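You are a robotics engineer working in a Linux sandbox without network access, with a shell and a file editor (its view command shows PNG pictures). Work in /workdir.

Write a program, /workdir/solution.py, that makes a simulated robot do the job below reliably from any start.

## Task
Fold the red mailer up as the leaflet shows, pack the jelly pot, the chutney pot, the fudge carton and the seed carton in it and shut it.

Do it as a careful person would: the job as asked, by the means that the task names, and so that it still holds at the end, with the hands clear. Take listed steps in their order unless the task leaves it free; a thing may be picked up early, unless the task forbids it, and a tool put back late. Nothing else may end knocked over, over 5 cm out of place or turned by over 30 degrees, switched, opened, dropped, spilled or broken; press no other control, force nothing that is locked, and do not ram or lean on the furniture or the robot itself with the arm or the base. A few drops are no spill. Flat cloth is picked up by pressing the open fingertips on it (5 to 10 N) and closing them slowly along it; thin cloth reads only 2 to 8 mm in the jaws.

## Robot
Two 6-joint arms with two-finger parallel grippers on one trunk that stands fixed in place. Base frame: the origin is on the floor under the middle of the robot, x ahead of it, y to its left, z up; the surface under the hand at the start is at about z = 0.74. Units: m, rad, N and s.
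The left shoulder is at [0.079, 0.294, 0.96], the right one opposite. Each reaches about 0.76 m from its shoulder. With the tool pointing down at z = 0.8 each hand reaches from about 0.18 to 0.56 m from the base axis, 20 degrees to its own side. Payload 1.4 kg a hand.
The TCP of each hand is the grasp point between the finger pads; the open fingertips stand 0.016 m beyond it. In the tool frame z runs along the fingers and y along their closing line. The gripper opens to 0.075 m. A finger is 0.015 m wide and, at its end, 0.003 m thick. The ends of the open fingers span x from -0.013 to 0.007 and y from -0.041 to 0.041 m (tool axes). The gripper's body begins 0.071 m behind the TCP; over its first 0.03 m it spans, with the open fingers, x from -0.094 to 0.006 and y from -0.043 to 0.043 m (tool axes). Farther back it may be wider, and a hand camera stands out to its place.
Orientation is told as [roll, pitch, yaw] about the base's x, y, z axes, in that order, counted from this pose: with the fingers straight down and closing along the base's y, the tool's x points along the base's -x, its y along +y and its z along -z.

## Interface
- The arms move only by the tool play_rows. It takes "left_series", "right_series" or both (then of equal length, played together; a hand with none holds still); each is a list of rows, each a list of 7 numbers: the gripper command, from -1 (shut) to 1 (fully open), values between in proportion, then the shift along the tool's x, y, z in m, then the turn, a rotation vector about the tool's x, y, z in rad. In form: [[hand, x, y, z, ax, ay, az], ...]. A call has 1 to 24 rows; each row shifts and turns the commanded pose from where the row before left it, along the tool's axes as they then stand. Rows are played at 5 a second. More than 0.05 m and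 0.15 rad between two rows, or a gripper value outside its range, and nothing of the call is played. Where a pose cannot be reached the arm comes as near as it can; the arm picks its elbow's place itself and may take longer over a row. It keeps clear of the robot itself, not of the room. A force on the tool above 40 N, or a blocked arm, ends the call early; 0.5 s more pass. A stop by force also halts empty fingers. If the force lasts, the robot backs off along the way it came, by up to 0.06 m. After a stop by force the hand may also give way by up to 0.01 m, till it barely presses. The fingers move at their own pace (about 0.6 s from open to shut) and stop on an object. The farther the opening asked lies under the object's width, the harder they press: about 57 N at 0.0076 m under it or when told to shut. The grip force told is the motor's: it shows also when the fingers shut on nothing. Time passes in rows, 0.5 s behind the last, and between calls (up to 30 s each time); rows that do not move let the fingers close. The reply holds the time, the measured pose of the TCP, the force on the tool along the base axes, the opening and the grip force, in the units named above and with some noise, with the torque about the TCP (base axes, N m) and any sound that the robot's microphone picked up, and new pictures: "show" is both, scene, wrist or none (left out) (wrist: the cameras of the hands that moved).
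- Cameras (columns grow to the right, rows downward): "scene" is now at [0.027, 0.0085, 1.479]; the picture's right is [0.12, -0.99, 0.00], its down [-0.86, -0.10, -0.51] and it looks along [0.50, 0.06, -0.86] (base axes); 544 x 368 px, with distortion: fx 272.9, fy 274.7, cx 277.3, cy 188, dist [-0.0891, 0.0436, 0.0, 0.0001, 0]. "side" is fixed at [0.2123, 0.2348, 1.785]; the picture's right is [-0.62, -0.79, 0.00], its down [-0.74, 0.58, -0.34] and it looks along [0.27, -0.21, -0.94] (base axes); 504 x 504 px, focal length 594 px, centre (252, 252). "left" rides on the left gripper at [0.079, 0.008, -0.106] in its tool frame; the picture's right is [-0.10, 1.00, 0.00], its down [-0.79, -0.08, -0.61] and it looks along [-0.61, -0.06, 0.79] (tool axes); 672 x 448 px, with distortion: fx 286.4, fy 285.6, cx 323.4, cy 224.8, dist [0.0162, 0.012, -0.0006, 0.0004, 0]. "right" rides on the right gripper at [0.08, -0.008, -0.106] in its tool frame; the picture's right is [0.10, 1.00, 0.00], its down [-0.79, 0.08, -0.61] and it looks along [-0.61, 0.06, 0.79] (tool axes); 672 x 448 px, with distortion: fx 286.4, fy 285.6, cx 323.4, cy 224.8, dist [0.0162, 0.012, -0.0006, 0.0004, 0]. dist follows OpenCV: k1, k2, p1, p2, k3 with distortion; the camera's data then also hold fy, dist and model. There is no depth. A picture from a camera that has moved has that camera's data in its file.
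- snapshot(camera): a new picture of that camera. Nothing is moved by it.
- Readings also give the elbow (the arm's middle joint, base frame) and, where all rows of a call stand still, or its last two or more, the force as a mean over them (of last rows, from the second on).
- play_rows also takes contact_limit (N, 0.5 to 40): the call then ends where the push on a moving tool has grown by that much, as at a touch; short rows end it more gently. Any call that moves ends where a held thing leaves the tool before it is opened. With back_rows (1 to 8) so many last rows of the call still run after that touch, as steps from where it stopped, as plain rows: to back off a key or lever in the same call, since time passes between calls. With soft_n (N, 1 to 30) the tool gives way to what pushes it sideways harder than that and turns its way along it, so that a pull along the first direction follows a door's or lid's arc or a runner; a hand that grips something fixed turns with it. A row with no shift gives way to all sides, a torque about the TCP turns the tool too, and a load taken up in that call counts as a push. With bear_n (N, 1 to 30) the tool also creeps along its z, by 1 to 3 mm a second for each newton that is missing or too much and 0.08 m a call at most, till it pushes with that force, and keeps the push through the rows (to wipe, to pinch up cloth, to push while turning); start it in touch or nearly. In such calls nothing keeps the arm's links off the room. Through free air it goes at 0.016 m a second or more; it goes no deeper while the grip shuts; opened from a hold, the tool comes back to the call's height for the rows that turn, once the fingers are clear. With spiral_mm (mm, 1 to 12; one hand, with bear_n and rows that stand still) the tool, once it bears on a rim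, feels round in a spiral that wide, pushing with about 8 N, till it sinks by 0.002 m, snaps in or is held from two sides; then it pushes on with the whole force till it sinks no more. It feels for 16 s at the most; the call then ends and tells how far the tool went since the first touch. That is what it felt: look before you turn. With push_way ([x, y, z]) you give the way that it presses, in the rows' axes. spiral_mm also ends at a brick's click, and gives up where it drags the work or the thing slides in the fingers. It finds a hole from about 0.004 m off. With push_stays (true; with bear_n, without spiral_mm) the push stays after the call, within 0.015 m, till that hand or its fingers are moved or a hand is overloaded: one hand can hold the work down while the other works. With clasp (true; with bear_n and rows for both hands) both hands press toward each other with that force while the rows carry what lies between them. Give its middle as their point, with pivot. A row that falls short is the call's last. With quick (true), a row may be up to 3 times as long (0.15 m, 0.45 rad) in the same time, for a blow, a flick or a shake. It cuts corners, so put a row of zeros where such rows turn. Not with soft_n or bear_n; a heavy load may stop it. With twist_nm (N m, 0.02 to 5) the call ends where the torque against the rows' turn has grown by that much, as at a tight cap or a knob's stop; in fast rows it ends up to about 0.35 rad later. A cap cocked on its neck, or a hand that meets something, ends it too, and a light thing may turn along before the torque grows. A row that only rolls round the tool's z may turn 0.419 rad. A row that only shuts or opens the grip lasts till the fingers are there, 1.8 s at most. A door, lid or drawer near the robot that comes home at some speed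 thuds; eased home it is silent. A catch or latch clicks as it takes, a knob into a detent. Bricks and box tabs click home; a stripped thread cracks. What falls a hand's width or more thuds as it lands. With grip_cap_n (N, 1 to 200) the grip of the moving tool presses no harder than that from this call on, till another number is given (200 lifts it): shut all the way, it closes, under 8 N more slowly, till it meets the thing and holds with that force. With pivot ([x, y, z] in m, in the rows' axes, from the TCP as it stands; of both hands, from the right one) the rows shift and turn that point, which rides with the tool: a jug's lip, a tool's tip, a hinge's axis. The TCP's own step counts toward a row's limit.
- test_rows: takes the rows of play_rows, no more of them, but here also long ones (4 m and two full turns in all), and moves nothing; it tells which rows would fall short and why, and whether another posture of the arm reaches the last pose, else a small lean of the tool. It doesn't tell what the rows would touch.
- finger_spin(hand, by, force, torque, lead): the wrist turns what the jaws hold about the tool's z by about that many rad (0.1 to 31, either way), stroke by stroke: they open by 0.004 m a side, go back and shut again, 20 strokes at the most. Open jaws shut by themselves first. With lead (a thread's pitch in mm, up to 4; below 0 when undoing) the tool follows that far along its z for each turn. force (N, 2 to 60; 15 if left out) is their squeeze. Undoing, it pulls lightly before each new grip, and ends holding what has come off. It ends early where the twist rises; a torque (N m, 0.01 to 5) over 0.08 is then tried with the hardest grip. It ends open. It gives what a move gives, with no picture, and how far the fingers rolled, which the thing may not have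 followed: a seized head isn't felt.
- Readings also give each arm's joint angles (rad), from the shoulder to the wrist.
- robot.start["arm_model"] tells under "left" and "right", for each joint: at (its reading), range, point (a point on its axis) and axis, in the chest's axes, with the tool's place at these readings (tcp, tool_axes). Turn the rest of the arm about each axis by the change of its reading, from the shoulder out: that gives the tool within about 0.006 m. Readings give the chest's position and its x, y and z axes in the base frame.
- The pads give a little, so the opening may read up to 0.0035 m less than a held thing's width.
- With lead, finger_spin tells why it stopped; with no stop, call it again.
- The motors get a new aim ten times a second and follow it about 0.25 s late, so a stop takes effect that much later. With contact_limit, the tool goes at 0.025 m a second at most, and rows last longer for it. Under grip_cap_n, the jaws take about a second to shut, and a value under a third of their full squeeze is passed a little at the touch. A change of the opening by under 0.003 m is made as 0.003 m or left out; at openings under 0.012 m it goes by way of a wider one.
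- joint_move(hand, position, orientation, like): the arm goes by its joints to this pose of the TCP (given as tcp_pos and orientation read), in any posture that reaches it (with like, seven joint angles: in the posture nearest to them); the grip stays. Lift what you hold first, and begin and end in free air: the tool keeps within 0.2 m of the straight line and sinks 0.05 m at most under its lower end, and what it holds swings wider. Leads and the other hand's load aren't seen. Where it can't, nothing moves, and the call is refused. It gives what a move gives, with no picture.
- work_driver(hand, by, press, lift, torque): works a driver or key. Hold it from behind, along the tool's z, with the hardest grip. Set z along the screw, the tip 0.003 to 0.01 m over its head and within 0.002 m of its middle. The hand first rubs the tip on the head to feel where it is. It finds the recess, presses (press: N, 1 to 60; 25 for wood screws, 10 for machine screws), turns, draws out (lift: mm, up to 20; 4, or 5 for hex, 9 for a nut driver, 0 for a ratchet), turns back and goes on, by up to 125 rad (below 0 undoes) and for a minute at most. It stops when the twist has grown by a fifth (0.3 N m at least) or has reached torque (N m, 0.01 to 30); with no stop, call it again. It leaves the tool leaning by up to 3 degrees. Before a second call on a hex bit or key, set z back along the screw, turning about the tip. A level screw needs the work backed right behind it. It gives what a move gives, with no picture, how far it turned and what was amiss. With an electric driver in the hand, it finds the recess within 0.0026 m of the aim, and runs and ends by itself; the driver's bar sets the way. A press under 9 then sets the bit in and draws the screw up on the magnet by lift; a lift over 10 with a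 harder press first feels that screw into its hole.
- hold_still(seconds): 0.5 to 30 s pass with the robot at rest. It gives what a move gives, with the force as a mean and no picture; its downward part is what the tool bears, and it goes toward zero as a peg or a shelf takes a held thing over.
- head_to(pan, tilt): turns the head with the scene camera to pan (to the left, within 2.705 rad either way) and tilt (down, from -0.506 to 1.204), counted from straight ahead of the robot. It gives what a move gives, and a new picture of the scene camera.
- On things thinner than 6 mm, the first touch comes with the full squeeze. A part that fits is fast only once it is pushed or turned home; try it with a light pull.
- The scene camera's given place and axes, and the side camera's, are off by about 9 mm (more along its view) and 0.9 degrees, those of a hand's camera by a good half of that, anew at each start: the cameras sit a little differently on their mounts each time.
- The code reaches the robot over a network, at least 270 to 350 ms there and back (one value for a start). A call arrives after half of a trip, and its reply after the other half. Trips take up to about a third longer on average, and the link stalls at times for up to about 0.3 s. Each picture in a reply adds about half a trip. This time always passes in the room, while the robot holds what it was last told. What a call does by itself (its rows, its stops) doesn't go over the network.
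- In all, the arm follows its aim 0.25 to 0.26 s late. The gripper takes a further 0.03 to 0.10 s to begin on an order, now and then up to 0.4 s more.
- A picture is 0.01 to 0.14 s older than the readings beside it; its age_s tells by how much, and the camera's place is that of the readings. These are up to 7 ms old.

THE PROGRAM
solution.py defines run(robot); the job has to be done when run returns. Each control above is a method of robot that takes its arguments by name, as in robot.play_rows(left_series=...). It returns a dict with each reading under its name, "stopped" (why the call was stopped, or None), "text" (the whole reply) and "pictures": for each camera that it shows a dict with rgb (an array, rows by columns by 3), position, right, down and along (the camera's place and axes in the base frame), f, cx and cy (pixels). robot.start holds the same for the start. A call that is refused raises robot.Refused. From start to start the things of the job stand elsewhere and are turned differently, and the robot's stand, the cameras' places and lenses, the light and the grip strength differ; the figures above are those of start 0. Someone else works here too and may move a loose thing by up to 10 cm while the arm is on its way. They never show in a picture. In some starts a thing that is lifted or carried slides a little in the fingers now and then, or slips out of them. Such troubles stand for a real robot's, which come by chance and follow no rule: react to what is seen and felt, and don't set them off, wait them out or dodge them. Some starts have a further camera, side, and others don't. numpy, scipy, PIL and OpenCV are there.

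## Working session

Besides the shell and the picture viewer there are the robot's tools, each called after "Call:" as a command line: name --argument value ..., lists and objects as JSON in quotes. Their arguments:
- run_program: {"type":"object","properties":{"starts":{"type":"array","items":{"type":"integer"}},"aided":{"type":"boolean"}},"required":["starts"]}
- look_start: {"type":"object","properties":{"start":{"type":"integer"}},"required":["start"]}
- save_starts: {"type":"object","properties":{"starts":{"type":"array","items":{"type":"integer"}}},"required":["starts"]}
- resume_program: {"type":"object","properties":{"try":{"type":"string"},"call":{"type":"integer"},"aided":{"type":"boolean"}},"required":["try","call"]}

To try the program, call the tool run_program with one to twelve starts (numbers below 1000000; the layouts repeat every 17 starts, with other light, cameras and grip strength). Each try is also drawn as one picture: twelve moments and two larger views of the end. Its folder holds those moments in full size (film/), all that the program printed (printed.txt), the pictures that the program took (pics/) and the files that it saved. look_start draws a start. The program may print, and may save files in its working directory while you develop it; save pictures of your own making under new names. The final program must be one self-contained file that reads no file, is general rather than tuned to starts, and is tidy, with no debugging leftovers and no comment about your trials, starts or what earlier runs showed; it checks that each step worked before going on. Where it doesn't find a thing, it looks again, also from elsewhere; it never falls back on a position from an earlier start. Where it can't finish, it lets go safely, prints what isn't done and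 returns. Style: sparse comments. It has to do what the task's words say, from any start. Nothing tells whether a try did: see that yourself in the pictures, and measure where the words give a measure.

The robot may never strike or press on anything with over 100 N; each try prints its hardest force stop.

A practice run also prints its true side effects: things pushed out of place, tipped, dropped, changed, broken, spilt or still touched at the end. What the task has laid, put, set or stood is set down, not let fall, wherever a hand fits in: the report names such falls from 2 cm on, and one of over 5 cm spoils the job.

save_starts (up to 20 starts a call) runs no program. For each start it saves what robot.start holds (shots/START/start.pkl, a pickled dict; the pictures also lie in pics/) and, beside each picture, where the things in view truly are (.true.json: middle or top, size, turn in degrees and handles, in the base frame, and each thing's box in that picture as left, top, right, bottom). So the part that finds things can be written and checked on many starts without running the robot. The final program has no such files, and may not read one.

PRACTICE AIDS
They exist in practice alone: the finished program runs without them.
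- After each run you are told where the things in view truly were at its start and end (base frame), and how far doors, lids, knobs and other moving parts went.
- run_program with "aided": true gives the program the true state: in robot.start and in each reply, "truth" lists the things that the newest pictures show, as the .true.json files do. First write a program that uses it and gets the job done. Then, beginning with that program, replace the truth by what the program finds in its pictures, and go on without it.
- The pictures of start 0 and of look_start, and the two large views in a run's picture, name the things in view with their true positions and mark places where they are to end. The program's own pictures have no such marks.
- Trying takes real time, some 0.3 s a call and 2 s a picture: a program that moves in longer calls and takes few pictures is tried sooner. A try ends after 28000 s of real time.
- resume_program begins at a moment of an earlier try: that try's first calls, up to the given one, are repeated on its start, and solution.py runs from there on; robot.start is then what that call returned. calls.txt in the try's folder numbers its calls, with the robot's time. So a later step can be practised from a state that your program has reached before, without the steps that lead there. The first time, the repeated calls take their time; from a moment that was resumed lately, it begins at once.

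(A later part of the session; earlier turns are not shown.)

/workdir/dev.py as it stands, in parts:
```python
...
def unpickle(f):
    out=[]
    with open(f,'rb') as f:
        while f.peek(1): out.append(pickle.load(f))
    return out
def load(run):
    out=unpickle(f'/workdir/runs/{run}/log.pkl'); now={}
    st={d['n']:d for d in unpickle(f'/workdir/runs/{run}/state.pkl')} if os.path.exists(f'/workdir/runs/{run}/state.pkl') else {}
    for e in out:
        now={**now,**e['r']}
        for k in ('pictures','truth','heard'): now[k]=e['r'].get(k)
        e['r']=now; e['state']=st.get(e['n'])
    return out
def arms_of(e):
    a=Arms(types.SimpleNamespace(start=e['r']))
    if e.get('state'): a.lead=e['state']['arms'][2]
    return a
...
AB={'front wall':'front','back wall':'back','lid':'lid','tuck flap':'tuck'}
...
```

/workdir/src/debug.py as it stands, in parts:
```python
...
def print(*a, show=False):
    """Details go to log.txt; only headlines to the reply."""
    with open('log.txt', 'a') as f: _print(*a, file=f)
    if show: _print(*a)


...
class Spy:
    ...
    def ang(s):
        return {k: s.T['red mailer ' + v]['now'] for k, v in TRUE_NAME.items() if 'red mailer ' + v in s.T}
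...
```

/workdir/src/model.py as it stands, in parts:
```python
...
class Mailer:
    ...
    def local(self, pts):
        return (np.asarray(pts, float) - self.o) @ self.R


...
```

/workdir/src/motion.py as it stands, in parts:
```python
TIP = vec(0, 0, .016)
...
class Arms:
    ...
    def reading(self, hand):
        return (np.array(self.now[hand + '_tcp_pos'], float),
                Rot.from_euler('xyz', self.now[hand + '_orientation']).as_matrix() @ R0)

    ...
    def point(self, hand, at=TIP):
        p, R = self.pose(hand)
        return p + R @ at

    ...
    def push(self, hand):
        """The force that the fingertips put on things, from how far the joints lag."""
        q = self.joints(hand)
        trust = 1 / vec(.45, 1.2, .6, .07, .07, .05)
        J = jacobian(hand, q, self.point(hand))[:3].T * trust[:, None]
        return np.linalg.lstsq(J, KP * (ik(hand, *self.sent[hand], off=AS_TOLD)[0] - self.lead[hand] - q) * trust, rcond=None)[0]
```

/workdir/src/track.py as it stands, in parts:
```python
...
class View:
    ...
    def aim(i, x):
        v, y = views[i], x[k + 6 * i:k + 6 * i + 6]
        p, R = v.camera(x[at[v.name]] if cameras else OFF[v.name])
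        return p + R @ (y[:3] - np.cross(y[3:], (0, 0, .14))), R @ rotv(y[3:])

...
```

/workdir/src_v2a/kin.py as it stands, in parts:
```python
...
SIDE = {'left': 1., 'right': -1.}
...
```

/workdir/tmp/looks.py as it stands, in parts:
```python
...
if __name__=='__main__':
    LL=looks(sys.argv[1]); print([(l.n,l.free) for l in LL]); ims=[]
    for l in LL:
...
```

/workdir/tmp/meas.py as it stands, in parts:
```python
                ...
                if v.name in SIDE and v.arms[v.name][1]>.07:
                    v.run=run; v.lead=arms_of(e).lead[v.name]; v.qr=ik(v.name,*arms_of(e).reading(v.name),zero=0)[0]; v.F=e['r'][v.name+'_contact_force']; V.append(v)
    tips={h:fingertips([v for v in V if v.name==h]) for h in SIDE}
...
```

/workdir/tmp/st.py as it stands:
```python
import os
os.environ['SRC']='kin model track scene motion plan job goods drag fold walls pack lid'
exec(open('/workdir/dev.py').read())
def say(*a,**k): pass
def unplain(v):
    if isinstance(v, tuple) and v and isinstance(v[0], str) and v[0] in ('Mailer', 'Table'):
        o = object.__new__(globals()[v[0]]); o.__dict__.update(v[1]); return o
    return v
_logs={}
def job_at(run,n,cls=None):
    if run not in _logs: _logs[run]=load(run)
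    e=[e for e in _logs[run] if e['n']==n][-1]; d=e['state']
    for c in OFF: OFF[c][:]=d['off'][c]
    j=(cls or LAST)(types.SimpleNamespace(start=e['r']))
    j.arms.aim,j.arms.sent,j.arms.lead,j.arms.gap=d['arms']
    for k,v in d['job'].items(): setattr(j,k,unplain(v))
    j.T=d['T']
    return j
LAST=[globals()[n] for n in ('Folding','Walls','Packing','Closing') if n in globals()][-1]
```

```bash
cd /workdir && for s in 9 14; do echo "#### $s"; ./lg 062_start$s sideL | head -42 | cut -c1-175; done
```

```text
#### 9
== sideL@368
#371 righted l[-103 53 95] F[1.4 -2.4 -1.7] g0 r[55 -61 27] F[-0.4 0.1 -7.3] g2 | M[-1 -3 1] y1 t0 | lid=8 wingL=4
 look#376 d[-0 -0] y0.5 hit 0.58 
#381 tipped l[-244 -1 6] F[-1.4 -1.1 0.7] g0 r[59 -56 38] F[-0.8 -0.3 -0.4] g2 | M[5 5 12] y-0 t5 | front=86 back=81 outerR=3 wingL=2
 >>#382 ['stopped in row 3 (left hand): the force on the tool passed its limit at 40 N (the readings are from after the stop); the commanded pose is now the mea']
#383 down l[-237 -2 8] F[-0.2 0 0.5] g0 r[55 -56 27] F[-1.6 0.1 -9.2] g2 | M[2 6 1] y-1 t0 | front=89 outerR=1
 look#386 d[-1 0] y-0.0 hit 0.69 
 look#390 d[1 -0] y-0.0 hit 0.66 
#390 upright l[-121 -1 85] F[-1.6 -1.5 2.5] g40 |  
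#391 rolled l[-102 -16 16] F[0 -1.8 3.5] g40 |  
#392 deep l[-101 -20 7] F[1.2 2.3 -8.5] g28 |  
#393 0 0.028 l[-93 -1 11] F[0.7 -0.3 -0.8] g28 |  
#394 4 0.022 l[-95 -1 8] F[0.4 -1.3 1.7] g22 |  
#395 9 0.016 l[-99 -2 8] F[-0.2 -1.9 3.6] g16 |  fearL=94
#396 9 0.011 l[-100 -2 9] F[-0.3 -1.9 3.7] g11 |  fearL=89
#397 4 0 l[-108 -3 9] F[1 -0.9 0.4] g2 | M[-8 0 1] | 
#398 0 0 l[-106 -3 9] F[0.3 -0.9 1.3] g2 | M[-8 1 1] | fearL=92
 look#402 d[3 1] y0.2 hit 0.65 fearL=92+7 bearL=84+5 
#402 let go l[-102 -4 68] F[0.7 -0.7 0.2] g30 | M[-3 -1 1] | bearL=84
#405 righted l[-102 52 89] F[-1.2 -3.5 1.2] g0 r[55 -62 26] F[-0 -0.3 -6.4] g2 | M[-4 -3 2] y2 t0 | 
 look#410 d[2 2] y-0.2 hit 0.64 
#415 tipped l[-244 -2 6] F[-0.1 -0 -0.1] g0 r[61 -60 35] F[-0.3 -0.8 2.6] g2 | M[7 2 9] y-1 t3 | front=86 lid=9 outerR=2
#417 down l[-210 -3 5] F[2.5 0.8 -1.3] g0 r[60 -60 27] F[-1.4 -0.2 -8.5] g2 | M[7 2 2] y-2 t0 | front=89 outerR=1 outerL=5 topL=3 innerL=2
 look#420 d[-1 2] y0.6 hit 0.65 
 look#424 d[-1 0] y-0.8 hit 0.60 topL=7-5 
#424 upright l[-127 -7 88] F[2.5 1.3 -1.9] g40 | M[1 0 1] y1 t0 | bearL=88 outerL=83 topL=7 innerL=6
#425 rolled l[-89 -3 31] F[-1 -0.4 -2.2] g39 | M[1 0 1] y1 t0 | bearL=93 outerL=90 topL=74 innerL=66
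#426 deep l[-93 -12 7] F[-0.6 -0.5 -2.3] g28 | M[1 0 1] y1 t0 | bearL=89 innerL=87
#427 0 0.028 l[-91 -10 7] F[-0.8 0.7 2.1] g28 | M[1 0 1] y1 t0 | back=82
#428 4 0.022 l[-94 -8 8] F[-0.6 0.6 1.3] g23 | M[1 0 2] y1 t0 | fearL=90 topL=72 innerL=95
#429 9 0.016 l[-96 -7 9] F[-0.8 -0.2 2.2] g17 | M[1 0 2] y1 t0 | innerL=101
#430 9 0.011 l[-96 -6 9] F[-0.4 0.3 0.8] g15 | M[1 0 2] y1 t0 | innerL=103
#431 4 0 l[-106 -6 10] F[0.9 0.9 -1.7] g9 | M[-6 0 2] y1 t1 | topL=70 innerL=110
#432 0 0 l[-107 -6 10] F[-0.1 1.2 -0.4] g8 | M[-6 0 1] y1 t0 | 
 look#436 d[1 1] y-0.3 hit 0.62 innerL=109+11 outerL=90+9 bearL=90-6 
#436 let go l[-103 -7 71] F[-0.1 -0.7 2.1] g31 |  innerL=109
 look#440 d[-0 0] y-0.6 hit 0.59 innerL=109+11 fearL=90+6 bearL=90-6 
#444 hold l[-85 -1 63] F[0.7 0 -19.1] g0 | M[12 4 1] y-3 t0 | innerL=64
#445 seated l[-85 0 63] F[0.7 -0 -19.1] g0 | M[12 4 1] y-3 t0 | topL=72
 look#450 d[-5 -0] y-0.2 hit 0.34 innerL=64+55 topL=41+27 wingL=10-10 outerL=52+42 bearL=89-5 WRONG
#454 hold l[-82 -1 66] F[0.1 0.5 -19.1] g0 | M[11 6 1] y-3 t0 | fearL=92 bearL=96 outerL=54 topL=44 innerL=70 wingL=20
#455 seated l[-82 -1 66] F[0.3 0.6 -19.2] g0 | M[11 6 1] y-3 t0 | 
#### 14
== sideL@387
#390 righted l[-101 53 93] F[0.4 -2.8 -1.3] g0 r[56 -61 26] F[1.6 -0.8 -1.8] g2 | M[-3 -3 2] y2 t0 | wingL=2
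 look#395 d[1 -0] y-0.0 hit 0.75 
#398 tipped l[-246 0 8] F[-0.4 -0.8 0.8] g0 r[60 -61 36] F[0.8 -0.7 2.6] g2 | M[2 -1 12] y0 t5 | front=86 back=80 outerR=3
#400 down l[-208 1 6] F[1.6 0.1 -0.8] g0 r[59 -61 25] F[0.5 -0.4 -3.8] g2 | M[3 0 1] y-1 t0 | front=90 outerR=1 outerL=8 topL=4 innerL=4
 look#403 d[-0 -0] y0.3 hit 0.68 
 look#407 d[-0 0] y-0.3 hit 0.62 
#407 upright l[-123 -2 89] F[2.6 0.7 -2.1] g40 |  outerL=85 topL=7 innerL=6
#408 rolled l[-89 -2 32] F[-1.1 -0.6 -1.7] g40 |  bearL=94 outerL=90 topL=68 innerL=69
#409 deep l[-93 -10 5] F[-0.8 -0.6 -1.6] g28 |  fearL=92 bearL=89 outerL=89 topL=64 innerL=97
#410 0 0.028 l[-91 -7 7] F[-0.9 0.4 2.6] g28 |  
#411 4 0.022 l[-94 -5 7] F[-0.1 0.5 0.5] g22 | M[1 1 2] y-1 t0 | fearL=90 topL=62 innerL=104
 >>#412 ['stopped in row 2 (left hand): the held thing left the tool; the commanded pose is now the measured one']
#413 9 0.016 l[-99 -5 8] F[0.2 0.2 0.6] g15 | M[0 2 2] | innerL=113
#414 9 0.011 l[-100 -5 8] F[1 0.7 -1.4] g13 | M[-2 2 2] y0 t1 | 
#415 4 0 l[-109 -4 11] F[1.1 0.7 -1.8] g9 | M[-8 3 6] y0 t1 | topL=66 innerL=114
#416 0 0 l[-106 -2 11] F[-0.1 0.4 0.2] g8 | M[-5 5 6] y0 t1 | 
 look#420 d[-0 2] y-0.2 hit 0.61 topL=37-25 fearL=90+7 innerL=69-38 WRONG
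#420 let go l[-101 -12 74] F[-0.3 -0.1 1.6] g30 | M[0 -2 3] y0 t2 | front=87 bearL=87 outerL=65 topL=37 innerL=69
#422 righted l[-101 46 95] F[0.5 -2 -1.4] g0 r[59 -68 28] F[0.1 0.6 -6.3] g2 | M[2 -11 3] y1 t1 | front=91 outerL=51 topL=36 innerL=66
 look#427 d[-2 1] y0.1 hit 0.60 
 >>#430 ['stopped in row 9 (left hand): the held thing left the tool; the commanded pose is now the measured one']
#431 rolled l[-81 0 48] F[0.4 3.3 -10.8] g38 | M[5 4 3] y-1 t1 | front=90 fearL=112 bearL=120 outerL=91 topL=19 innerL=97
#432 deep l[-78 1 43] F[1.9 7.4 -22.2] g34 | M[10 8 2] y-1 t1 | bearL=110 topL=-2 innerL=122
 look#436 d[-1 0] y0.1 hit 0.71 topL=21+15 fearL=96-7 innerL=70-15 
#436 let go l[-87 -8 105] F[0.1 -0.6 1.4] g30 | M[1 0 2] y-0 t1 | fearL=96 bearL=87 outerL=52 topL=21 innerL=70
#439 righted l[-103 47 92] F[1.2 -1.6 -0.6] g0 r[55 -68 27] F[-0.1 0.9 -6.7] g2 | M[-4 -13 3] y2 t1 | front=92
 look#444 d[0 1] y0.5 hit 0.72 topL=21+15 innerL=70-14 
#447 rolled l[-79 -5 39] F[-2.1 1.2 -3.9] g52 | M[3 3 2] y-1 t0 | front=90 bearL=131 outerL=87 topL=-16 innerL=128 wingL=-4
#448 deep l[-71 0 36] F[-0.8 4.8 -14.5] g52 | M[10 9 1] y-1 t0 | bearL=130 wingL=-6
 look#452 d[16 8] y-0.9 hit 0.21 outerR=9-10 topL=-13+71 base=11-10 fearL=96-6 innerL=128-85 bearL=109-26 WRONG
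#452 let go l[-74 -8 82] F[1.2 -3.7 10.1] g51 | M[0 1 25] y0 t11 | outerR=9 bearL=109 outerL=78 topL=-13 wingL=-1
 >>#453 ['stopped in row 11 (left hand): the held thing left the tool; the commanded pose is now the measured one']
 look#457 d[42 18] y1.2 hit 0.12 outerR=15-6 topL=25-37 base=22-12 outerL=12+67 innerL=155-26 bearL=87+22 WRONG
 look#461 d[16 -5] y-8.7 hit 0.19 outerL=20-7 WRONG
 look#465 d[10 2] y-7.9 hit 0.20 WRONG
Traceback (most recent call last):
 File "solution.py", line 1883, in stages
 f()
 ~^^
 File "solution.py", line 1915, in <lambda>
 def seq(*fs): return lambda: [f(*a) for f, *a in fs]
```

```bash
cd /workdir && for s in 2 3 9 12 14; do echo "#### $s"; grep -E "front 145|back 148|^#[0-9]+ (front|back|block) [lr]\[|turned" runs/062_start$s/log.txt | cut -c1-200 | sed 's/  */ /g; s/\[ /[/g' ; done; cut -c1-220 runs/034_start9/printed.txt | sed 's/  */ /g; s/\[ /[/g' | tail -22
```

```text
#### 2
#183 front 145 [22. -27. 29.] l[22 -28 34] F[-0.6 4. -3.3] g0 | M[0 0 1] y0 t0 | front=136 fearR=-2 fearL=-2
#184 front 145 [22. -27. 29.] l[22 -27 33] F[-0.7 4.4 -4.3] g0 | M[0 0 1] y0 t0 | fearR=-4 fearL=-4
#191 front l[22 -131 51] F[-0.5 -0.6 0.3] g0 r[25 5 88] F[-0.1 0.9 0.8] g0 | M[1 2 1] y0 t0 | front=82 fearR=-1 fearL=-1
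#224 block l[21 -67 0] F[-0.1 -0.3 -4.7] g0 r[-3 129 58] F[-0.8 -0.6 0. ] g0 | M[0 2 1] y0 t0 | back=49 lid=10
#230 back 148 [0. 14. 38.] r[1 14 42] F[-0.8 -1.4 -5.4] g0 | M[-1 -4 1] y3 t0 | back=136
#231 back 148 [0. 14. 38.] r[1 13 41] F[-1. -1.9 -7.1] g0 | M[-1 -4 1] y3 t0 | bearR=-3 bearL=-3
#237 back l[18 -112 41] F[0.1 -1.3 0.8] g0 r[10 144 78] F[-0.5 -0.4 0.1] g0 | M[1 3 1] y0 t0 | back=82 bearR=-1 bearL=-1
#251 turned r[-3 -59 31] F[-0.4 0.2 -2.4] g2 | M[-3 0 2] y-1 t0 | back=76
#### 3
#211 front 145 [-22. -26. 30.] r[-19 -28 33] F[-0.3 4.5 -4.2] g0 | M[3 1 1] y1 t0 | front=136 fearR=-2 fearL=-2
#212 front 145 [-22. -26. 30.] r[-19 -27 33] F[-0.4 5.1 -5. ] g0 | M[3 1 1] y1 t0 | fearR=-4 fearL=-4
#219 front l[-28 5 89] F[0.1 0.3 0.1] g0 r[-21 -135 53] F[0.5 2.4 -1.4] g0 | M[2 1 1] y-0 t0 | front=82 fearR=-1 fearL=-1
#252 block l[4 131 58] F[0.6 -2.2 -0.9] g0 r[-20 -67 0] F[-0.1 -0.6 -4.2] g0 | M[1 1 1] y0 t0 | back=50 lid=10
#258 back 148 [0. 13. 37.] l[0 15 42] F[0.6 -2.5 -5.7] g0 | M[3 -4 1] y-2 t0 | back=136
#259 back 148 [0. 13. 37.] l[0 14 40] F[0.7 -3. -6.8] g0 | M[3 -4 1] y-2 t0 | back=138 bearR=-4 bearL=-4
#265 back l[-5 139 82] F[0.8 -1.5 -0.6] g0 r[-16 -116 41] F[-0. -0.1 0.3] g0 | M[2 0 1] y0 t0 | back=83 bearR=-1 bearL=-1
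#279 turned l[1 -61 25] F[-0.5 -0.1 0.9] g2 | M[2 0 2] y1 t0 | back=78
#### 9
#172 front 145 [-22. -26. 29.] r[-23 -28 34] F[0.8 5.4 -3.8] g0 | M[2 0 1] y-0 t0 | front=136 fearR=-2 fearL=-2
#173 front 145 [-22. -26. 29.] r[-23 -27 34] F[0.9 5.8 -4.8] g0 | M[2 0 1] y-0 t0 | fearR=-5 fearL=-5
#180 front l[-29 7 92] F[0.1 1.4 1.9] g0 r[-21 -130 58] F[0.6 -0.5 0.5] g0 | M[1 1 1] y0 t0 | front=82 fearR=-1 fearL=-1
#213 block l[1 131 57] F[0.1 -0.7 0.2] g0 r[-21 -68 1] F[0.5 0.7 -5.2] g0 | M[2 0 1] y0 t0 | back=49 lid=11
#219 back 148 [0. 14. 38.] l[1 14 43] F[0.1 -0.8 -2.8] g0 | M[5 -5 1] y-2 t0 | back=136 bearR=-2 bearL=-2
#220 back 148 [0. 14. 38.] l[1 13 42] F[0.1 -1. -3.8] g0 | M[5 -5 1] y-2 t0 | bearR=-3 bearL=-3
#226 back l[-10 143 79] F[-0.3 1. 1.4] g0 r[-20 -114 44] F[0.1 -0.7 0.5] g0 | M[1 2 1] y0 t0 | back=82 bearR=-1 bearL=-1
#238 turned l[-3 -61 23] F[-1.3 -1.4 6.6] g2 | M[1 -1 2] y1 t1 | 
#### 12
#176 front 145 [22. -27. 29.] l[24 -29 33] F[-0. 5.4 -3.7] g0 | M[0 1 1] y-0 t0 | front=136 fearR=-2 fearL=-2
#177 front 145 [22. -27. 29.] l[24 -28 32] F[-0.5 6.3 -4.7] g0 | M[0 1 1] y-0 t0 | front=137 fearR=-5 fearL=-5
#184 front l[19 -131 53] F[0.3 0.5 -0.5] g0 r[28 3 90] F[-0.2 0.9 0.6] g0 | M[1 3 2] y-0 t0 | front=82 fearR=-1 fearL=-1
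#214 block l[24 -66 1] F[-0.6 0.7 -6.1] g0 r[-5 130 57] F[-0.1 0.2 0.2] g0 | M[-1 3 1] y-1 t0 | back=49 lid=10
#220 back 148 [0. 13. 38.] r[1 16 42] F[-0. -2.1 -6.7] g0 | M[-2 -2 1] y2 t0 | back=136 bearR=-2 bearL=-2
#221 back 148 [0. 13. 38.] r[1 15 41] F[-0.2 -2.4 -7.6] g0 | M[-2 -2 1] y2 t0 | back=138 bearR=-4 bearL=-4
#227 back l[15 -115 41] F[-0. 0.9 -1.1] g0 r[7 140 80] F[-0.1 0.5 0.4] g0 | M[-1 4 1] y-0 t0 | back=82 bearR=-1 bearL=-1
#241 turned r[-4 -62 33] F[-0. 0.4 -1.6] g2 | M[2 -3 1] y-1 t0 | back=76
#### 14
#190 front 145 [-22. -27. 26.] r[-23 -31 28] F[0.7 7.2 -5.1] g0 | M[0 1 1] y-0 t0 | front=136 fearR=-3 fearL=-3
#191 front 145 [-22. -27. 26.] r[-23 -30 28] F[1. 8.3 -5.7] g0 | M[0 1 1] y-0 t0 | front=138 fearR=-7 fearL=-7
#198 front l[-23 4 92] F[0.4 -1.2 -3. ] g0 r[-18 -131 46] F[-0.3 -2.4 1.4] g0 | M[0 1 1] y-0 t0 | front=83 fearR=-0 fearL=-0
#230 block l[-2 135 60] F[0.4 -1. -0.6] g0 r[-23 -67 2] F[1. 1.4 -6.1] g0 | M[1 -1 1] y0 t0 | back=46 lid=9
#236 back 148 [0. 13. 38.] l[-1 14 42] F[-0.6 -2.2 -7.2] g0 | M[0 -6 1] y-2 t0 | back=135
#237 back 148 [0. 13. 38.] l[-1 14 41] F[-0.4 -2.4 -7.6] g0 | M[0 -6 1] y-2 t0 | bearR=-2 bearL=-2
#243 back l[-1 142 82] F[1. -3. -1.8] g0 r[-16 -117 43] F[0.6 2.3 -1.5] g0 | M[0 0 1] y0 t0 | back=81
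#257 turned l[3 -61 27] F[-0.1 0. -0.6] g2 | M[5 -2 2] y0 t0 | back=76
#15 th20 r[4 214 85] F[0.1 1.3 1.5] g70 | M[0 0 1] y0 t0 | back=10 lid=16 tuck=2
#16 th45 r[2 173 152] F[-0.3 -0.3 0.4] g70 | M[0 0 1] y0 t0 | back=28 lid=20 tuck=3
#17 th70 r[0 102 199] F[-0.3 -1.6 -0.7] g70 | M[0 0 1] y0 t0 | back=54 lid=20 tuck=3
#18 th90 r[0 34 205] F[0. -0.7 -0.4] g70 | M[0 0 1] y0 t0 | back=74 lid=19 tuck=3
#19 out r[1 217 206] F[0.1 2. 1.7] g70 | M[0 0 1] y0 t0 | back=30 lid=19? tuck=1
#20 in r[-1 174 72] F[0.3 -2.3 -2.7] g0 | M[0 0 1] y0 t0 | back=31 lid=10 tuck=1
#21 th55 l[-3 -29 -2] F[0.1 0.5 -15.4] g0 r[1 124 93] F[0.3 0.5 -0.9] g0 | M[0 0 1] y0 t0 | back=50 lid=10
#22 th75 l[-3 -29 -2] F[0.1 0.5 -15.4] g0 r[0 93 92] F[0.2 -1.1 -0.6] g0 | M[0 0 1] y0 t0 | back=64 lid=10
#23 th100 l[-3 -29 -2] F[0.1 0.5 -15.4] g0 r[3 53 87] F[0.2 -0.6 -0.3] g0 | M[0 0 1] y0 t0 | back=88 lid=11
#24 th115 l[-3 -29 -2] F[0.1 0.5 -15.4] g0 r[2 33 80] F[-0.2 -1.4 -0.9] g0 | M[0 0 1] y0 t0 | back=103 lid=11
#25 rel r[4 122 102] F[0.2 1.7 0.8] g0 | M[0 0 1] y0 t0 | back=55 lid=8
#26 off l[-3 -168 45] F[-0.2 -0.5 -0.1] g0 r[4 122 102] F[0.2 1.7 0.8] g0 | M[0 -1 1] y0 t0 | back=55 lid=8
#27 block l[-3 -118 4] F[-0. -0.3 -0.7] g0 r[4 122 102] F[0.2 1.7 0.8] g0 | M[0 -2 1] y0 t0 | back=54 lid=8
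#28 max r[2 0 45] F[-0.7 -2.9 -8.1] g0 | M[0 -7 1] y0 t0 | back=138 lid=10 bearR=-3 bearL=-3
#29 rel r[4 121 100] F[0.5 2.2 0.8] g0 | M[1 -7 2] y0 t0 | back=68 lid=8 bearR=-1 bearL=-1
#30 max r[2 -4 47] F[-0.8 -2. -6.8] g0 | M[1 -7 1] y0 t0 | back=139 lid=12 bearR=-4 bearL=-4
#31 wait5 r[2 -5 45] F[-0.8 -1.7 -5.7] g0 | M[1 -7 1] y0 t0 | back=141 lid=12 bearR=-10 bearL=-10
#32 rel r[5 123 101] F[-0.1 0.9 0.3] g0 | M[1 -6 1] y0 t0 | back=82 lid=8
#33 max r[2 -3 46] F[-0.7 -2.6 -8.5] g0 | M[1 -6 1] y0 t0 | back=139 lid=12 bearR=-4 bearL=-4
#34 wait20 r[2 -5 43] F[-0.7 -2.1 -7.1] g0 | M[1 -6 1] y0 t0 | back=142 lid=12 bearR=-14 bearL=-14
#35 rel r[5 123 100] F[0. 1. 0.3] g0 | M[1 -6 1] y0 t0 | back=85 lid=8
#36 end r[4 123 100] F[0. 0.9 0.2] g0 | M[1 -6 1] y0 t0 | back=85 lid=8
```

```bash
cd /workdir && cat > tmp/hist.py <<'E'
# hist.py RUN name... : fresh true angles over time
exec(open('/workdir/dev.py').read())
L=unpickle(f'/workdir/runs/{sys.argv[1]}/log.pkl'); 
if isinstance(L[0],list): L=L[0]
names=[a for a in sys.argv[2:] if not a.isdigit()]; rng=[int(a) for a in sys.argv[2:] if a.isdigit()] or [0,9999]
for name in names:
    last=None; out=[]
    for e in L:
        for t in e['r'].get('truth') or []:
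            if 'now' in t and AB[t['name'][11:]]==name and (last is None or abs(t['now']-last)>.35) and rng[0]<=e['n']<=rng[1]:
                last=t['now']; out.append(f"{e['n']}@{e['r'].get('t',0):.0f}:{last:.1f}")
    print(name,' '.join(out))
E
python3 tmp/hist.py 062_start3 back 225 440;python3 tmp/hist.py 062_start9 back 190 440; python3 tmp/hist.py 062_start3 front 190 300;  python3 tmp/hist.py 034_start9 back
```

```text
back 225@426:33.0 236@439:43.0 237@440:53.8 238@442:68.7 239@443:82.8 240@444:96.1 243@452:49.6 254@469:64.9 255@470:85.3 256@471:99.7 257@473:120.3 258@474:136.1 259@475:137.8 260@496:139.6 261@499:82.6 277@535:79.7 278@540:78.5 292@570:77.3 301@584:83.0 302@585:80.2 314@605:79.7 315@607:76.2 316@608:73.5 317@609:71.8 377@712:76.1 378@713:73.6 379@714:71.5 409@770:82.8 417@781:81.1 429@799:82.1
back 190@348:31.1 197@360:41.1 198@361:50.7 199@363:67.5 200@364:83.4 201@365:96.3 204@373:49.4 215@389:62.2 216@390:81.5 217@392:97.6 218@393:119.9 219@394:136.3 220@396:137.5 221@416:139.4 222@419:82.6 223@421:82.1 236@452:79.0 237@458:78.2 252@488:76.9 263@505:80.6 264@506:79.2 275@524:78.7 277@527:75.4 278@528:73.0 279@530:71.3 339@630:74.8 340@631:72.2 341@632:70.4 373@690:82.7 381@700:80.9 383@704:80.2 407@746:82.8 415@756:81.5 417@760:80.7 426@772:82.3 428@776:82.7
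front 190@0:0.2 200@373:29.5 204@378:16.6 205@380:28.2 206@381:47.5 207@382:61.6 208@383:77.9 209@385:98.6 210@386:116.2 211@387:135.7 212@388:136.6 213@404:137.4 214@406:81.7 277@535:89.6 278@540:88.9 279@542:89.6 280@544:81.7 292@570:90.1 299@582:92.8 300@583:92.4
back 0@45:-0.0 14@74:0.5 15@76:9.9 16@78:28.4 17@79:53.8 18@81:74.0 19@84:29.6 20@87:31.1 21@89:49.9 22@90:64.5 23@92:87.9 24@93:102.8 25@95:54.9 27@99:54.5 28@103:138.5 29@105:67.9 30@109:138.6 31@115:141.0 32@117:82.0 33@121:139.0 34@142:142.5 35@144:84.8
```

```bash
cd /workdir && sed -i 's/if __name__==.__main__.:/if __name__=="__main__":/; s/LL=looks(sys.argv\[1\]); print(\[(l.n,l.free) for l in LL\]); ims=\[\]/LL=looks(sys.argv[1]); ims=[]/' tmp/looks.py && python3 tmp/looks.py 062_start9 436 440 450; grep -n "^4[34][0-9]" runs/062_start9/calls.txt | cut -c1-150 | head -20
```

```text
430:430 778.0 s play_rows
431:431 779.8 s play_rows
432:432 781.0 s play_rows
433:433 783.7 s play_rows
434:434 784.0 s snapshot
435:435 784.5 s snapshot
436:436 785.0 s snapshot
437:437 794.2 s play_rows
438:438 794.5 s snapshot
439:439 795.0 s snapshot
440:440 795.5 s snapshot
441:441 796.9 s play_rows
442:442 798.2 s play_rows
443:443 799.4 s play_rows
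444:444 802.6 s play_rows
445:445 804.5 s hold_still
446:446 806.7 s play_rows
447:447 808.2 s play_rows
448:448 808.5 s snapshot
449:449 809.0 s snapshot
```

View /workdir/tmp/a.png

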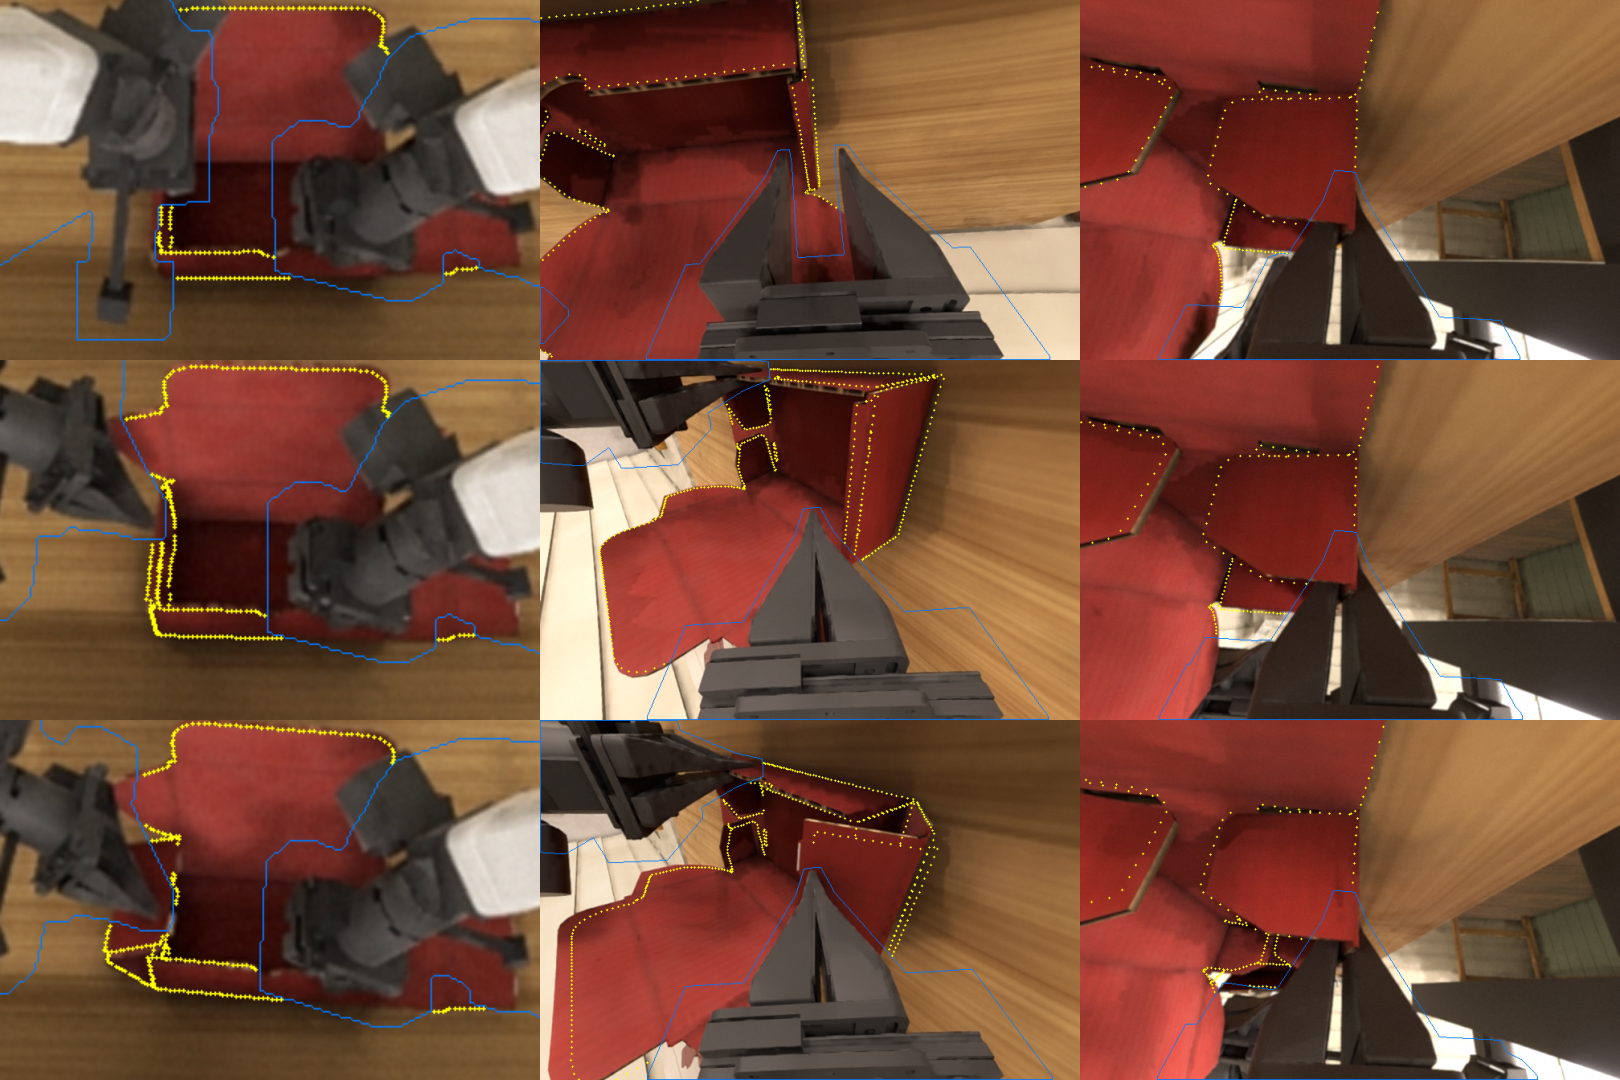

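```bash
cd /workdir && ./lg 062_start0 ends | sed -n '22,62p' | cut -c1-170; echo; ./lg 062_start5 room | head -24 | cut -c1-170; ./lg 062_start11 room | head -8; grep -h WRONG runs/062_start{3,9,12,14}/log.txt | awk -F'#' '$2+0<380' | cut -c1-150
```

```text
#204 front 103 [-22 -56 40] r[-23 -54 40] F[-0.4 4.6 0.6] g0 |  front=99
#205 front 123 [-22 -41 37] r[-23 -41 37] F[0.4 5.5 -1.4] g0 |  front=118
#206 front 145 [-22 -27 27] r[-23 -31 30] F[0.9 6.8 -4.6] g0 |  front=136 fearR=-3 fearL=-3
#207 front 145 [-22 -27 27] r[-23 -30 29] F[1.1 8 -5.5] g0 |  front=138 fearR=-6 fearL=-6
 look#214 d[-0 -2] y-0.1 hit 0.65 
#214 front l[-27 5 89] F[0.2 0.9 0.6] g0 r[-19 -133 48] F[0.2 0.2 0.4] g0 | M[0 2 1] | front=83 fearR=-1 fearL=-1
 look#219 d[0 -1] y0.6 hit 0.69 
 look#223 d[0 -1] y0.6 hit 0.64 
#225 hold r[0 6 2] F[-0.3 0.3 -15.3] g0 | M[0 1 1] y-1 t0 | 
 look#228 d[-1 0] y0.8 hit 0.53 
 >>#229 ['stopped in row 6 (right hand): the force on the tool passed its limit at 40 N (the readings are from after the stop); the commanded pose is now the me']
#229 back 45 [0 127 61] l[0 157 97] F[0 0 0] g0 | M[0 -7 1] y-1 t0 | back=36 tuck=-1
#230 back 62 [0 106 78] l[9 100 94] F[-0.4 -5 -4.3] g0 | M[-1 -59 2] y-3 t0 | back=34 lid=18 tuck=1
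#231 back 78 [0 83 88] l[8 89 99] F[-0.6 -11.1 -8.8] g0 | M[-1 -60 2] y-3 t0 | lid=23 tuck=-8
#232 back 92 [0 62 92] l[-4 58 84] F[-0.4 -0.9 1.3] g0 | M[-1 -59 1] y-3 t0 | back=50 lid=14 tuck=0
#233 back 104 [0 43 90] l[-2 43 82] F[-0.4 -0.8 1.8] g0 | M[-1 -59 1] y-3 t0 | back=58
#234 back 104 [0 43 90] l[-3 43 82] F[-0.3 0.3 3.7] g0 | M[-1 -59 1] y-3 t0 | 
 look#240 d[17 -1] y-0.5 hit 0.20 back=34-12 WRONG
#245 block l[-11 189 50] F[0.1 -0.5 1.8] g0 r[-15 -54 33] F[-0.1 -0.4 -12.3] g0 | M[-33 -44 1] y1 t0 | front=145 back=32 lid=10 fearR=-16 fearL=-16
#246 back 55 [0 96 46] l[0 91 47] F[-0.2 -0.4 1.6] g0 | M[-34 -46 1] y1 t0 | front=148 back=38 fearR=-26 fearL=-26
#247 back 72 [0 82 55] l[1 76 59] F[-0.2 -1.2 0.5] g0 | M[-34 -47 1] y2 t0 | back=43 lid=13 fearR=-30 fearL=-30
#248 back 89 [0 65 59] l[4 67 62] F[-0.6 -3.8 -2 ] g0 | M[-34 -50 1] y1 t0 | front=151 lid=15 fearR=-36 fearL=-36
#249 back 106 [0 48 59] l[-1 48 51] F[-1.2 -0.2 0.6] g0 | M[-34 -55 1] y-1 t0 | front=154 back=53 lid=17 fearR=-47 fearL=-47
#250 back 126 [0 29 51] l[5 26 56] F[-1.5 -0.4 -1.3] g0 | M[-35 -58 1] y-1 t0 | front=160 back=66 lid=22 fearR=-64 fearL=-64
#251 back 148 [0 12 36] l[7 16 56] F[-1.9 -2.9 -7.9] g0 | M[-35 -59 1] y-1 t0 | back=75 lid=24 fearR=-73 wingR=3 fearL=-73
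#252 back 148 [0 12 36] l[9 12 55] F[-2.5 -3.3 -9.1] g0 | M[-35 -59 1] y-1 t0 | back=79 lid=20
 look#258 d[65 31] y2.0 hit 0.09 back=40-20 front=153-72 fearL=-55+55 fearR=-55+54 WRONG
#258 back l[49 261 71] F[-0.1 0.3 2.2] g0 r[18 -3 28] F[0.3 -2.2 8.1] g0 |  front=153 back=40 lid=10 fearR=-55 wingR=1 fearL=-55
 look#263 d[3 -1] y0.4 hit 0.62 
 look#267 d[2 -0] y0.0 hit 0.47 front=96+58 fearL=-42-12 fearR=-42-13 WRONG
#271 hold r[-3 7 4] F[0.3 1 -17.9] g0 | M[-2 0 1] | front=96 fearR=-42 fearL=-42
 look#274 d[4 -0] y0.2 hit 0.59 
#275 back 45 [0 125 63] l[2 126 54] F[-0.5 0.4 1.7] g0 | M[-4 0 1] | back=45
#276 back 62 [0 104 80] l[-2 102 74] F[-0.3 0.3 2.7] g0 | M[-4 0 1] | back=58
#277 back 78 [0 81 89] l[2 78 92] F[-0.5 -0.7 1.6] g0 | M[-4 0 1] | back=74 lid=12
#278 back 92 [0 59 92] l[-1 60 88] F[-0.6 -0.2 1.7] g0 | M[-4 0 1] | back=85
#279 back 104 [0 40 90] l[0 41 87] F[-0.6 0 1.7] g0 | M[-4 0 1] | back=97
#280 back 104 [0 40 90] l[-1 40 89] F[-0.4 -0.4 1.7] g0 | M[-4 0 1] | 
 look#286 d[4 -0] y0.4 hit 0.61 
#290 block l[3 128 51] F[-0.7 0.5 1.3] g0 r[-18 -68 4] F[0 -0 -5.4] g0 | M[-4 0 1] | back=51 lid=11
#291 back 55 [0 95 47] l[2 96 37] F[-0.2 -0.6 1 ] g0 | M[-4 0 1] | 

== room@58
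blank 415.0 530.0
seed carton miss 0.1389313 [0.008 -0.008 0 ] 0 351 20
#67 gripped r[331 -99 10] F[-0.3 -0.1 0.9] g38 |  
#72 down r[289 -182 9] F[1.4 1.3 -5.4] g38 |  
blank 412.0 530.0
seed carton miss 0.14003542 [0.005 -0.008 0 ] -2 334 20
#84 gripped r[291 -181 6] F[-1.3 -1 4.2] g38 |  
#89 down r[286 -185 6] F[0.9 0.8 -2.6] g38 |  
blank 414.0 530.0
seed carton miss 0.14121774 [0.005 -0.008 0 ] 0 332 20
#101 gripped r[285 -185 7] F[-0.1 -0.1 0.3] g38 |  
#106 down r[289 -182 6] F[1.5 1.3 -5.4] g38 |  
blank 419.0 530.0
seed carton miss 0.13803175 [0.004 -0.008 0 ] 0 334 20
#118 gripped r[290 -185 6] F[-0.1 0.6 -0.6] g38 |  
#122 down r[289 -182 6] F[0.6 0.7 -2.7] g38 |  
blank 417.0 530.0
seed carton miss 0.14287606 [0.005 -0.008 0 ] 2 330 20
 >>#133 ['stopped in row 4 (right hand): the force on the tool passed its limit at 40 N (the readings are from after the stop); the commanded pose is now the me']
blank 417.0 530.0
seed carton miss 0.13400212 [0.005 -0.008 0 ] 2 330 20
#144 gripped r[290 -181 6] F[0.1 0 -0.2] g38 |  
#149 down r[286 -185 5] F[0.7 0.6 -1.4] g38 |  
== room@58
blank 411.0 530.0
Traceback (most recent call last):
 File "solution.py", line 1883, in stages
 f()
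 ~^^
 File "solution.py", line 1186, in make_room
 self.find_goods()
```

```bash
cd /workdir && cat > tmp/forces.py <<'E'
exec(open('/workdir/dev.py').read())
for run in sys.argv[1:]:
    L=load(run); out=[]; last={}
    for e in L:
        if e['call'] not in('play_rows','hold_still'): continue
        a=arms_of(e)
        if e['state']: a.aim,a.sent,a.lead,a.gap=e['state']['arms']
        for h in SIDE:
            f=np.array(e['r'][h+'_contact_force'])
            if np.linalg.norm(f)>24 and np.linalg.norm(f-last.get(h,0))>3: last[h]=f; out.append(f"{e['n']}{h[0]}{np.round(f).astype(int)}/{np.round(a.push(h)).astype(int)}")
    print(run,' '.join(out).replace('[ ','[').replace('  ',' '))
E
python3 tmp/forces.py 062_start0 062_start2 062_start3 062_start5 062_start9 062_start12 062_start14; python3 - <<'E'
exec(open('/workdir/dev.py').read())
for run,n in (('062_start0',229),('062_start9',382),('062_start5',133)):
    L=load(run)
    for e in L[n-2:n+1]:
        r=e['r']; print(e['n'],e['call'],r['text'][:330].replace('\n',' | '),[ (r[h+'_contact_force'],r[h+'_tcp_pos']) for h in SIDE])
E
```

```text
062_start0 245r[1 7 24]/[-1  0 -12]
062_start2 421l[-12  2 31]/[11 -3 -31]
062_start3 
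062_start5 
062_start9 444l[1 11 25]/[-2  0 -18] 454l[-8 12 25]/[-1  0 -18]
062_start12 
062_start14 432l[-6 3 28]/[ 7 -2 -22]
227 snapshot  [([2.9, 0.6, -0.9], [0.3841, 0.1648, 0.8111]), ([-1.4, -1.4, 19.2], [0.3904, -0.0362, 0.7556])]
228 snapshot  [([2.9, 0.6, -0.9], [0.3841, 0.1648, 0.8111]), ([-1.4, -1.4, 19.2], [0.3904, -0.0362, 0.7556])]
229 play_rows t: 430.4 | left_tcp_pos: [0.3871, 0.1335, 0.8394] | left_orientation: [-1.021, 0.072, 0.075] | left_contact_force: [-1.0, 0.9, 2.1] | left_moment: [-0.08, 0.09, 0.0] | left_finger_gap: 0.0 | left_finger_force: 43.8 | left_joint angles: [0.058, 0.634, 0.0, 1.953, 0.41, 0.555, 0.253] | left_elbow: [0.236, 0.29, 1.1729] | right_tcp_pos: [0.3928, -0. [([-1.0, 0.9, 2.1], [0.3871, 0.1335, 0.8394]), ([0.3, 0.6, 0.3], [0.3928, -0.0342, 0.7596])]
380 play_rows  [([2.2, 0.5, -1.3], [0.3881, 0.2507, 0.7566]), ([-1.1, -0.7, 8.5], [0.3477, -0.066, 0.7794])]
381 play_rows  [([0.7, 2.5, -0.8], [0.388, 0.2507, 0.7566]), ([3.2, 1.6, -1.8], [0.3529, -0.072, 0.7905])]
382 play_rows t: 701.7 | left_tcp_pos: [0.3879, 0.2445, 0.7591] | left_orientation: [-0.89, 0.004, 0.229] | left_contact_force: [-1.9, -0.2, -0.7] | left_moment: [-0.11, 0.0, 0.04] | left_finger_gap: 0.0 | left_finger_force: 0.0 | left_joint angles: [-0.23, 0.794, 0.0, 1.983, 0.372, 0.681, -0.003] | left_elbow: [0.2629, 0.3479, 1.145] | right_tcp_pos: [0.3527, [([-1.9, -0.2, -0.7], [0.3879, 0.2445, 0.7591]), ([-0.2, -0.3, -0.3], [0.3527, -0.0722, 0.7901])]
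131 play_rows  [([-0.9, -0.6, -1.0], [0.2364, 0.5404, 0.9755]), ([-2.9, 1.2, 1.5], [0.4005, -0.4817, 0.8043])]
132 play_rows  [([-0.4, -0.2, 0.1], [0.2364, 0.5404, 0.9755]), ([0.2, -0.1, 1.9], [0.399, -0.4801, 0.8024])]
133 play_rows t: 224.3 | left_tcp_pos: [0.2365, 0.5403, 0.9755] | left_orientation: [0.003, -0.201, 1.056] | left_contact_force: [-1.0, 0.9, 0.7] | left_moment: [0.0, 0.03, -0.03] | left_finger_gap: 0.0751 | left_finger_force: 0.0 | left_joint angles: [-0.939, 0.08, 0.0, 1.745, 1.117, 1.599, 0.115] | left_elbow: [0.084, 0.3329, 1.2229] | right_tcp_pos: [0.3949 [([-1.0, 0.9, 0.7], [0.2365, 0.5403, 0.9755]), ([-0.1, 0.0, 0.5], [0.3949, -0.4783, 0.7585])]
```

```bash
cd /workdir && python3 - <<'E'
exec(open('/workdir/tmp/st.py').read())
for run,ns in (('062_start0',(215,216,228,229,230)),('062_start3',(235,236,237))):
  for n in ns:
    j=job_at(run,n); a=j.arms; m=j.box
    print(run,n,[(h[0],np.round(m.local(a.point(h))*1e3),np.round(m.local(a.aim[h][0]+a.aim[h][1]@TIP)*1e3)) for h in SIDE],round(m.ang['back']),round(m.ang['lid']),round(m.ang['base']))
E
grep -h "back 45" runs/06[12]_start*/log.txt | cut -c1-120;  python3 tmp/looks.py 062_start0 228 240
```

```text
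062_start0 215 [('l', array([ -3., 290.,  98.]), array([ -0., 289.,  99.])), ('r', array([ -19., -134.,   49.]), array([ -22., -133.,   48.]))] 29 9 -2
062_start0 216 [('l', array([ -1., 172.,  67.]), array([ -0., 172.,  66.])), ('r', array([ -18., -134.,   49.]), array([ -22., -133.,   48.]))] 29 9 -2
062_start0 228 [('l', array([  0., 190.,  66.]), array([  2., 191.,  66.])), ('r', array([1., 5., 2.]), array([-43., -37., -50.]))] 32 8 1
062_start0 229 [('l', array([  1., 158.,  97.]), array([  0., 124.,  66.])), ('r', array([3., 8., 6.]), array([-43., -37., -50.]))] 32 8 1
062_start0 230 [('l', array([  9., 100.,  94.]), array([-0., 96., 83.])), ('r', array([4., 0., 5.]), array([-43., -37., -50.]))] 32 8 1
062_start3 235 [('l', array([ -4., 183.,  60.]), array([ -3., 183.,  62.])), ('r', array([-5.,  7., -0.]), array([-45., -43., -52.]))] 33 10 3
062_start3 236 [('l', array([  8., 130.,  68.]), array([  0., 126.,  62.])), ('r', array([-5.,  7., -0.]), array([-45., -43., -52.]))] 33 10 3
062_start3 237 [('l', array([ -6., 109.,  73.]), array([ -7., 103.,  78.])), ('r', array([-5.,  7., -0.]), array([-45., -43., -52.]))] 33 10 3
#202 back 45 [  0. 126.  62.] l[ 14 127  71] F[-0.9 -4.  -3.1] g0 | M[0 0 1] y0 t0 | back=44 lid=12
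#229 back 45 [  0. 127.  61.] l[  0 157  97] F[0. 0. 0.] g0 | M[ 0 -7  1] y-1 t0 | back=36 tuck=-1
#275 back 45 [  0. 125.  63.] l[  2 126  54] F[-0.5  0.4  1.7] g0 | M[-4  0  1] y-0 t0 | back=45
#200 back 45 [  0. 129.  58.] r[-10 127  67] F[ 2.1  0.1 -1.3] g0 | M[2 2 1] y-2 t0 | back=43 lid=12
#215 back 45 [  0. 128.  60.] l[  3 121  73] F[ 0.6  0.2 -0.9] g0 | M[ 1 -7  1] y-1 t0 | back=45 lid=12
#208 back 45 [  0. 128.  59.] r[-10 128  69] F[ 1.2 -2.1 -2.2] g0 | M[2 1 1] y-1 t0 | back=43 lid=12
#236 back 45 [  0. 129.  58.] l[  8 130  68] F[-0.8 -2.9 -2.3] g0 | M[0 2 1] y1 t0 | back=43 lid=13
#197 back 45 [  0. 128.  59.] l[ 14 130  73] F[-3.1 -2.1 -2.9] g0 | M[0 1 1] y1 t0 | back=41 lid=15
```

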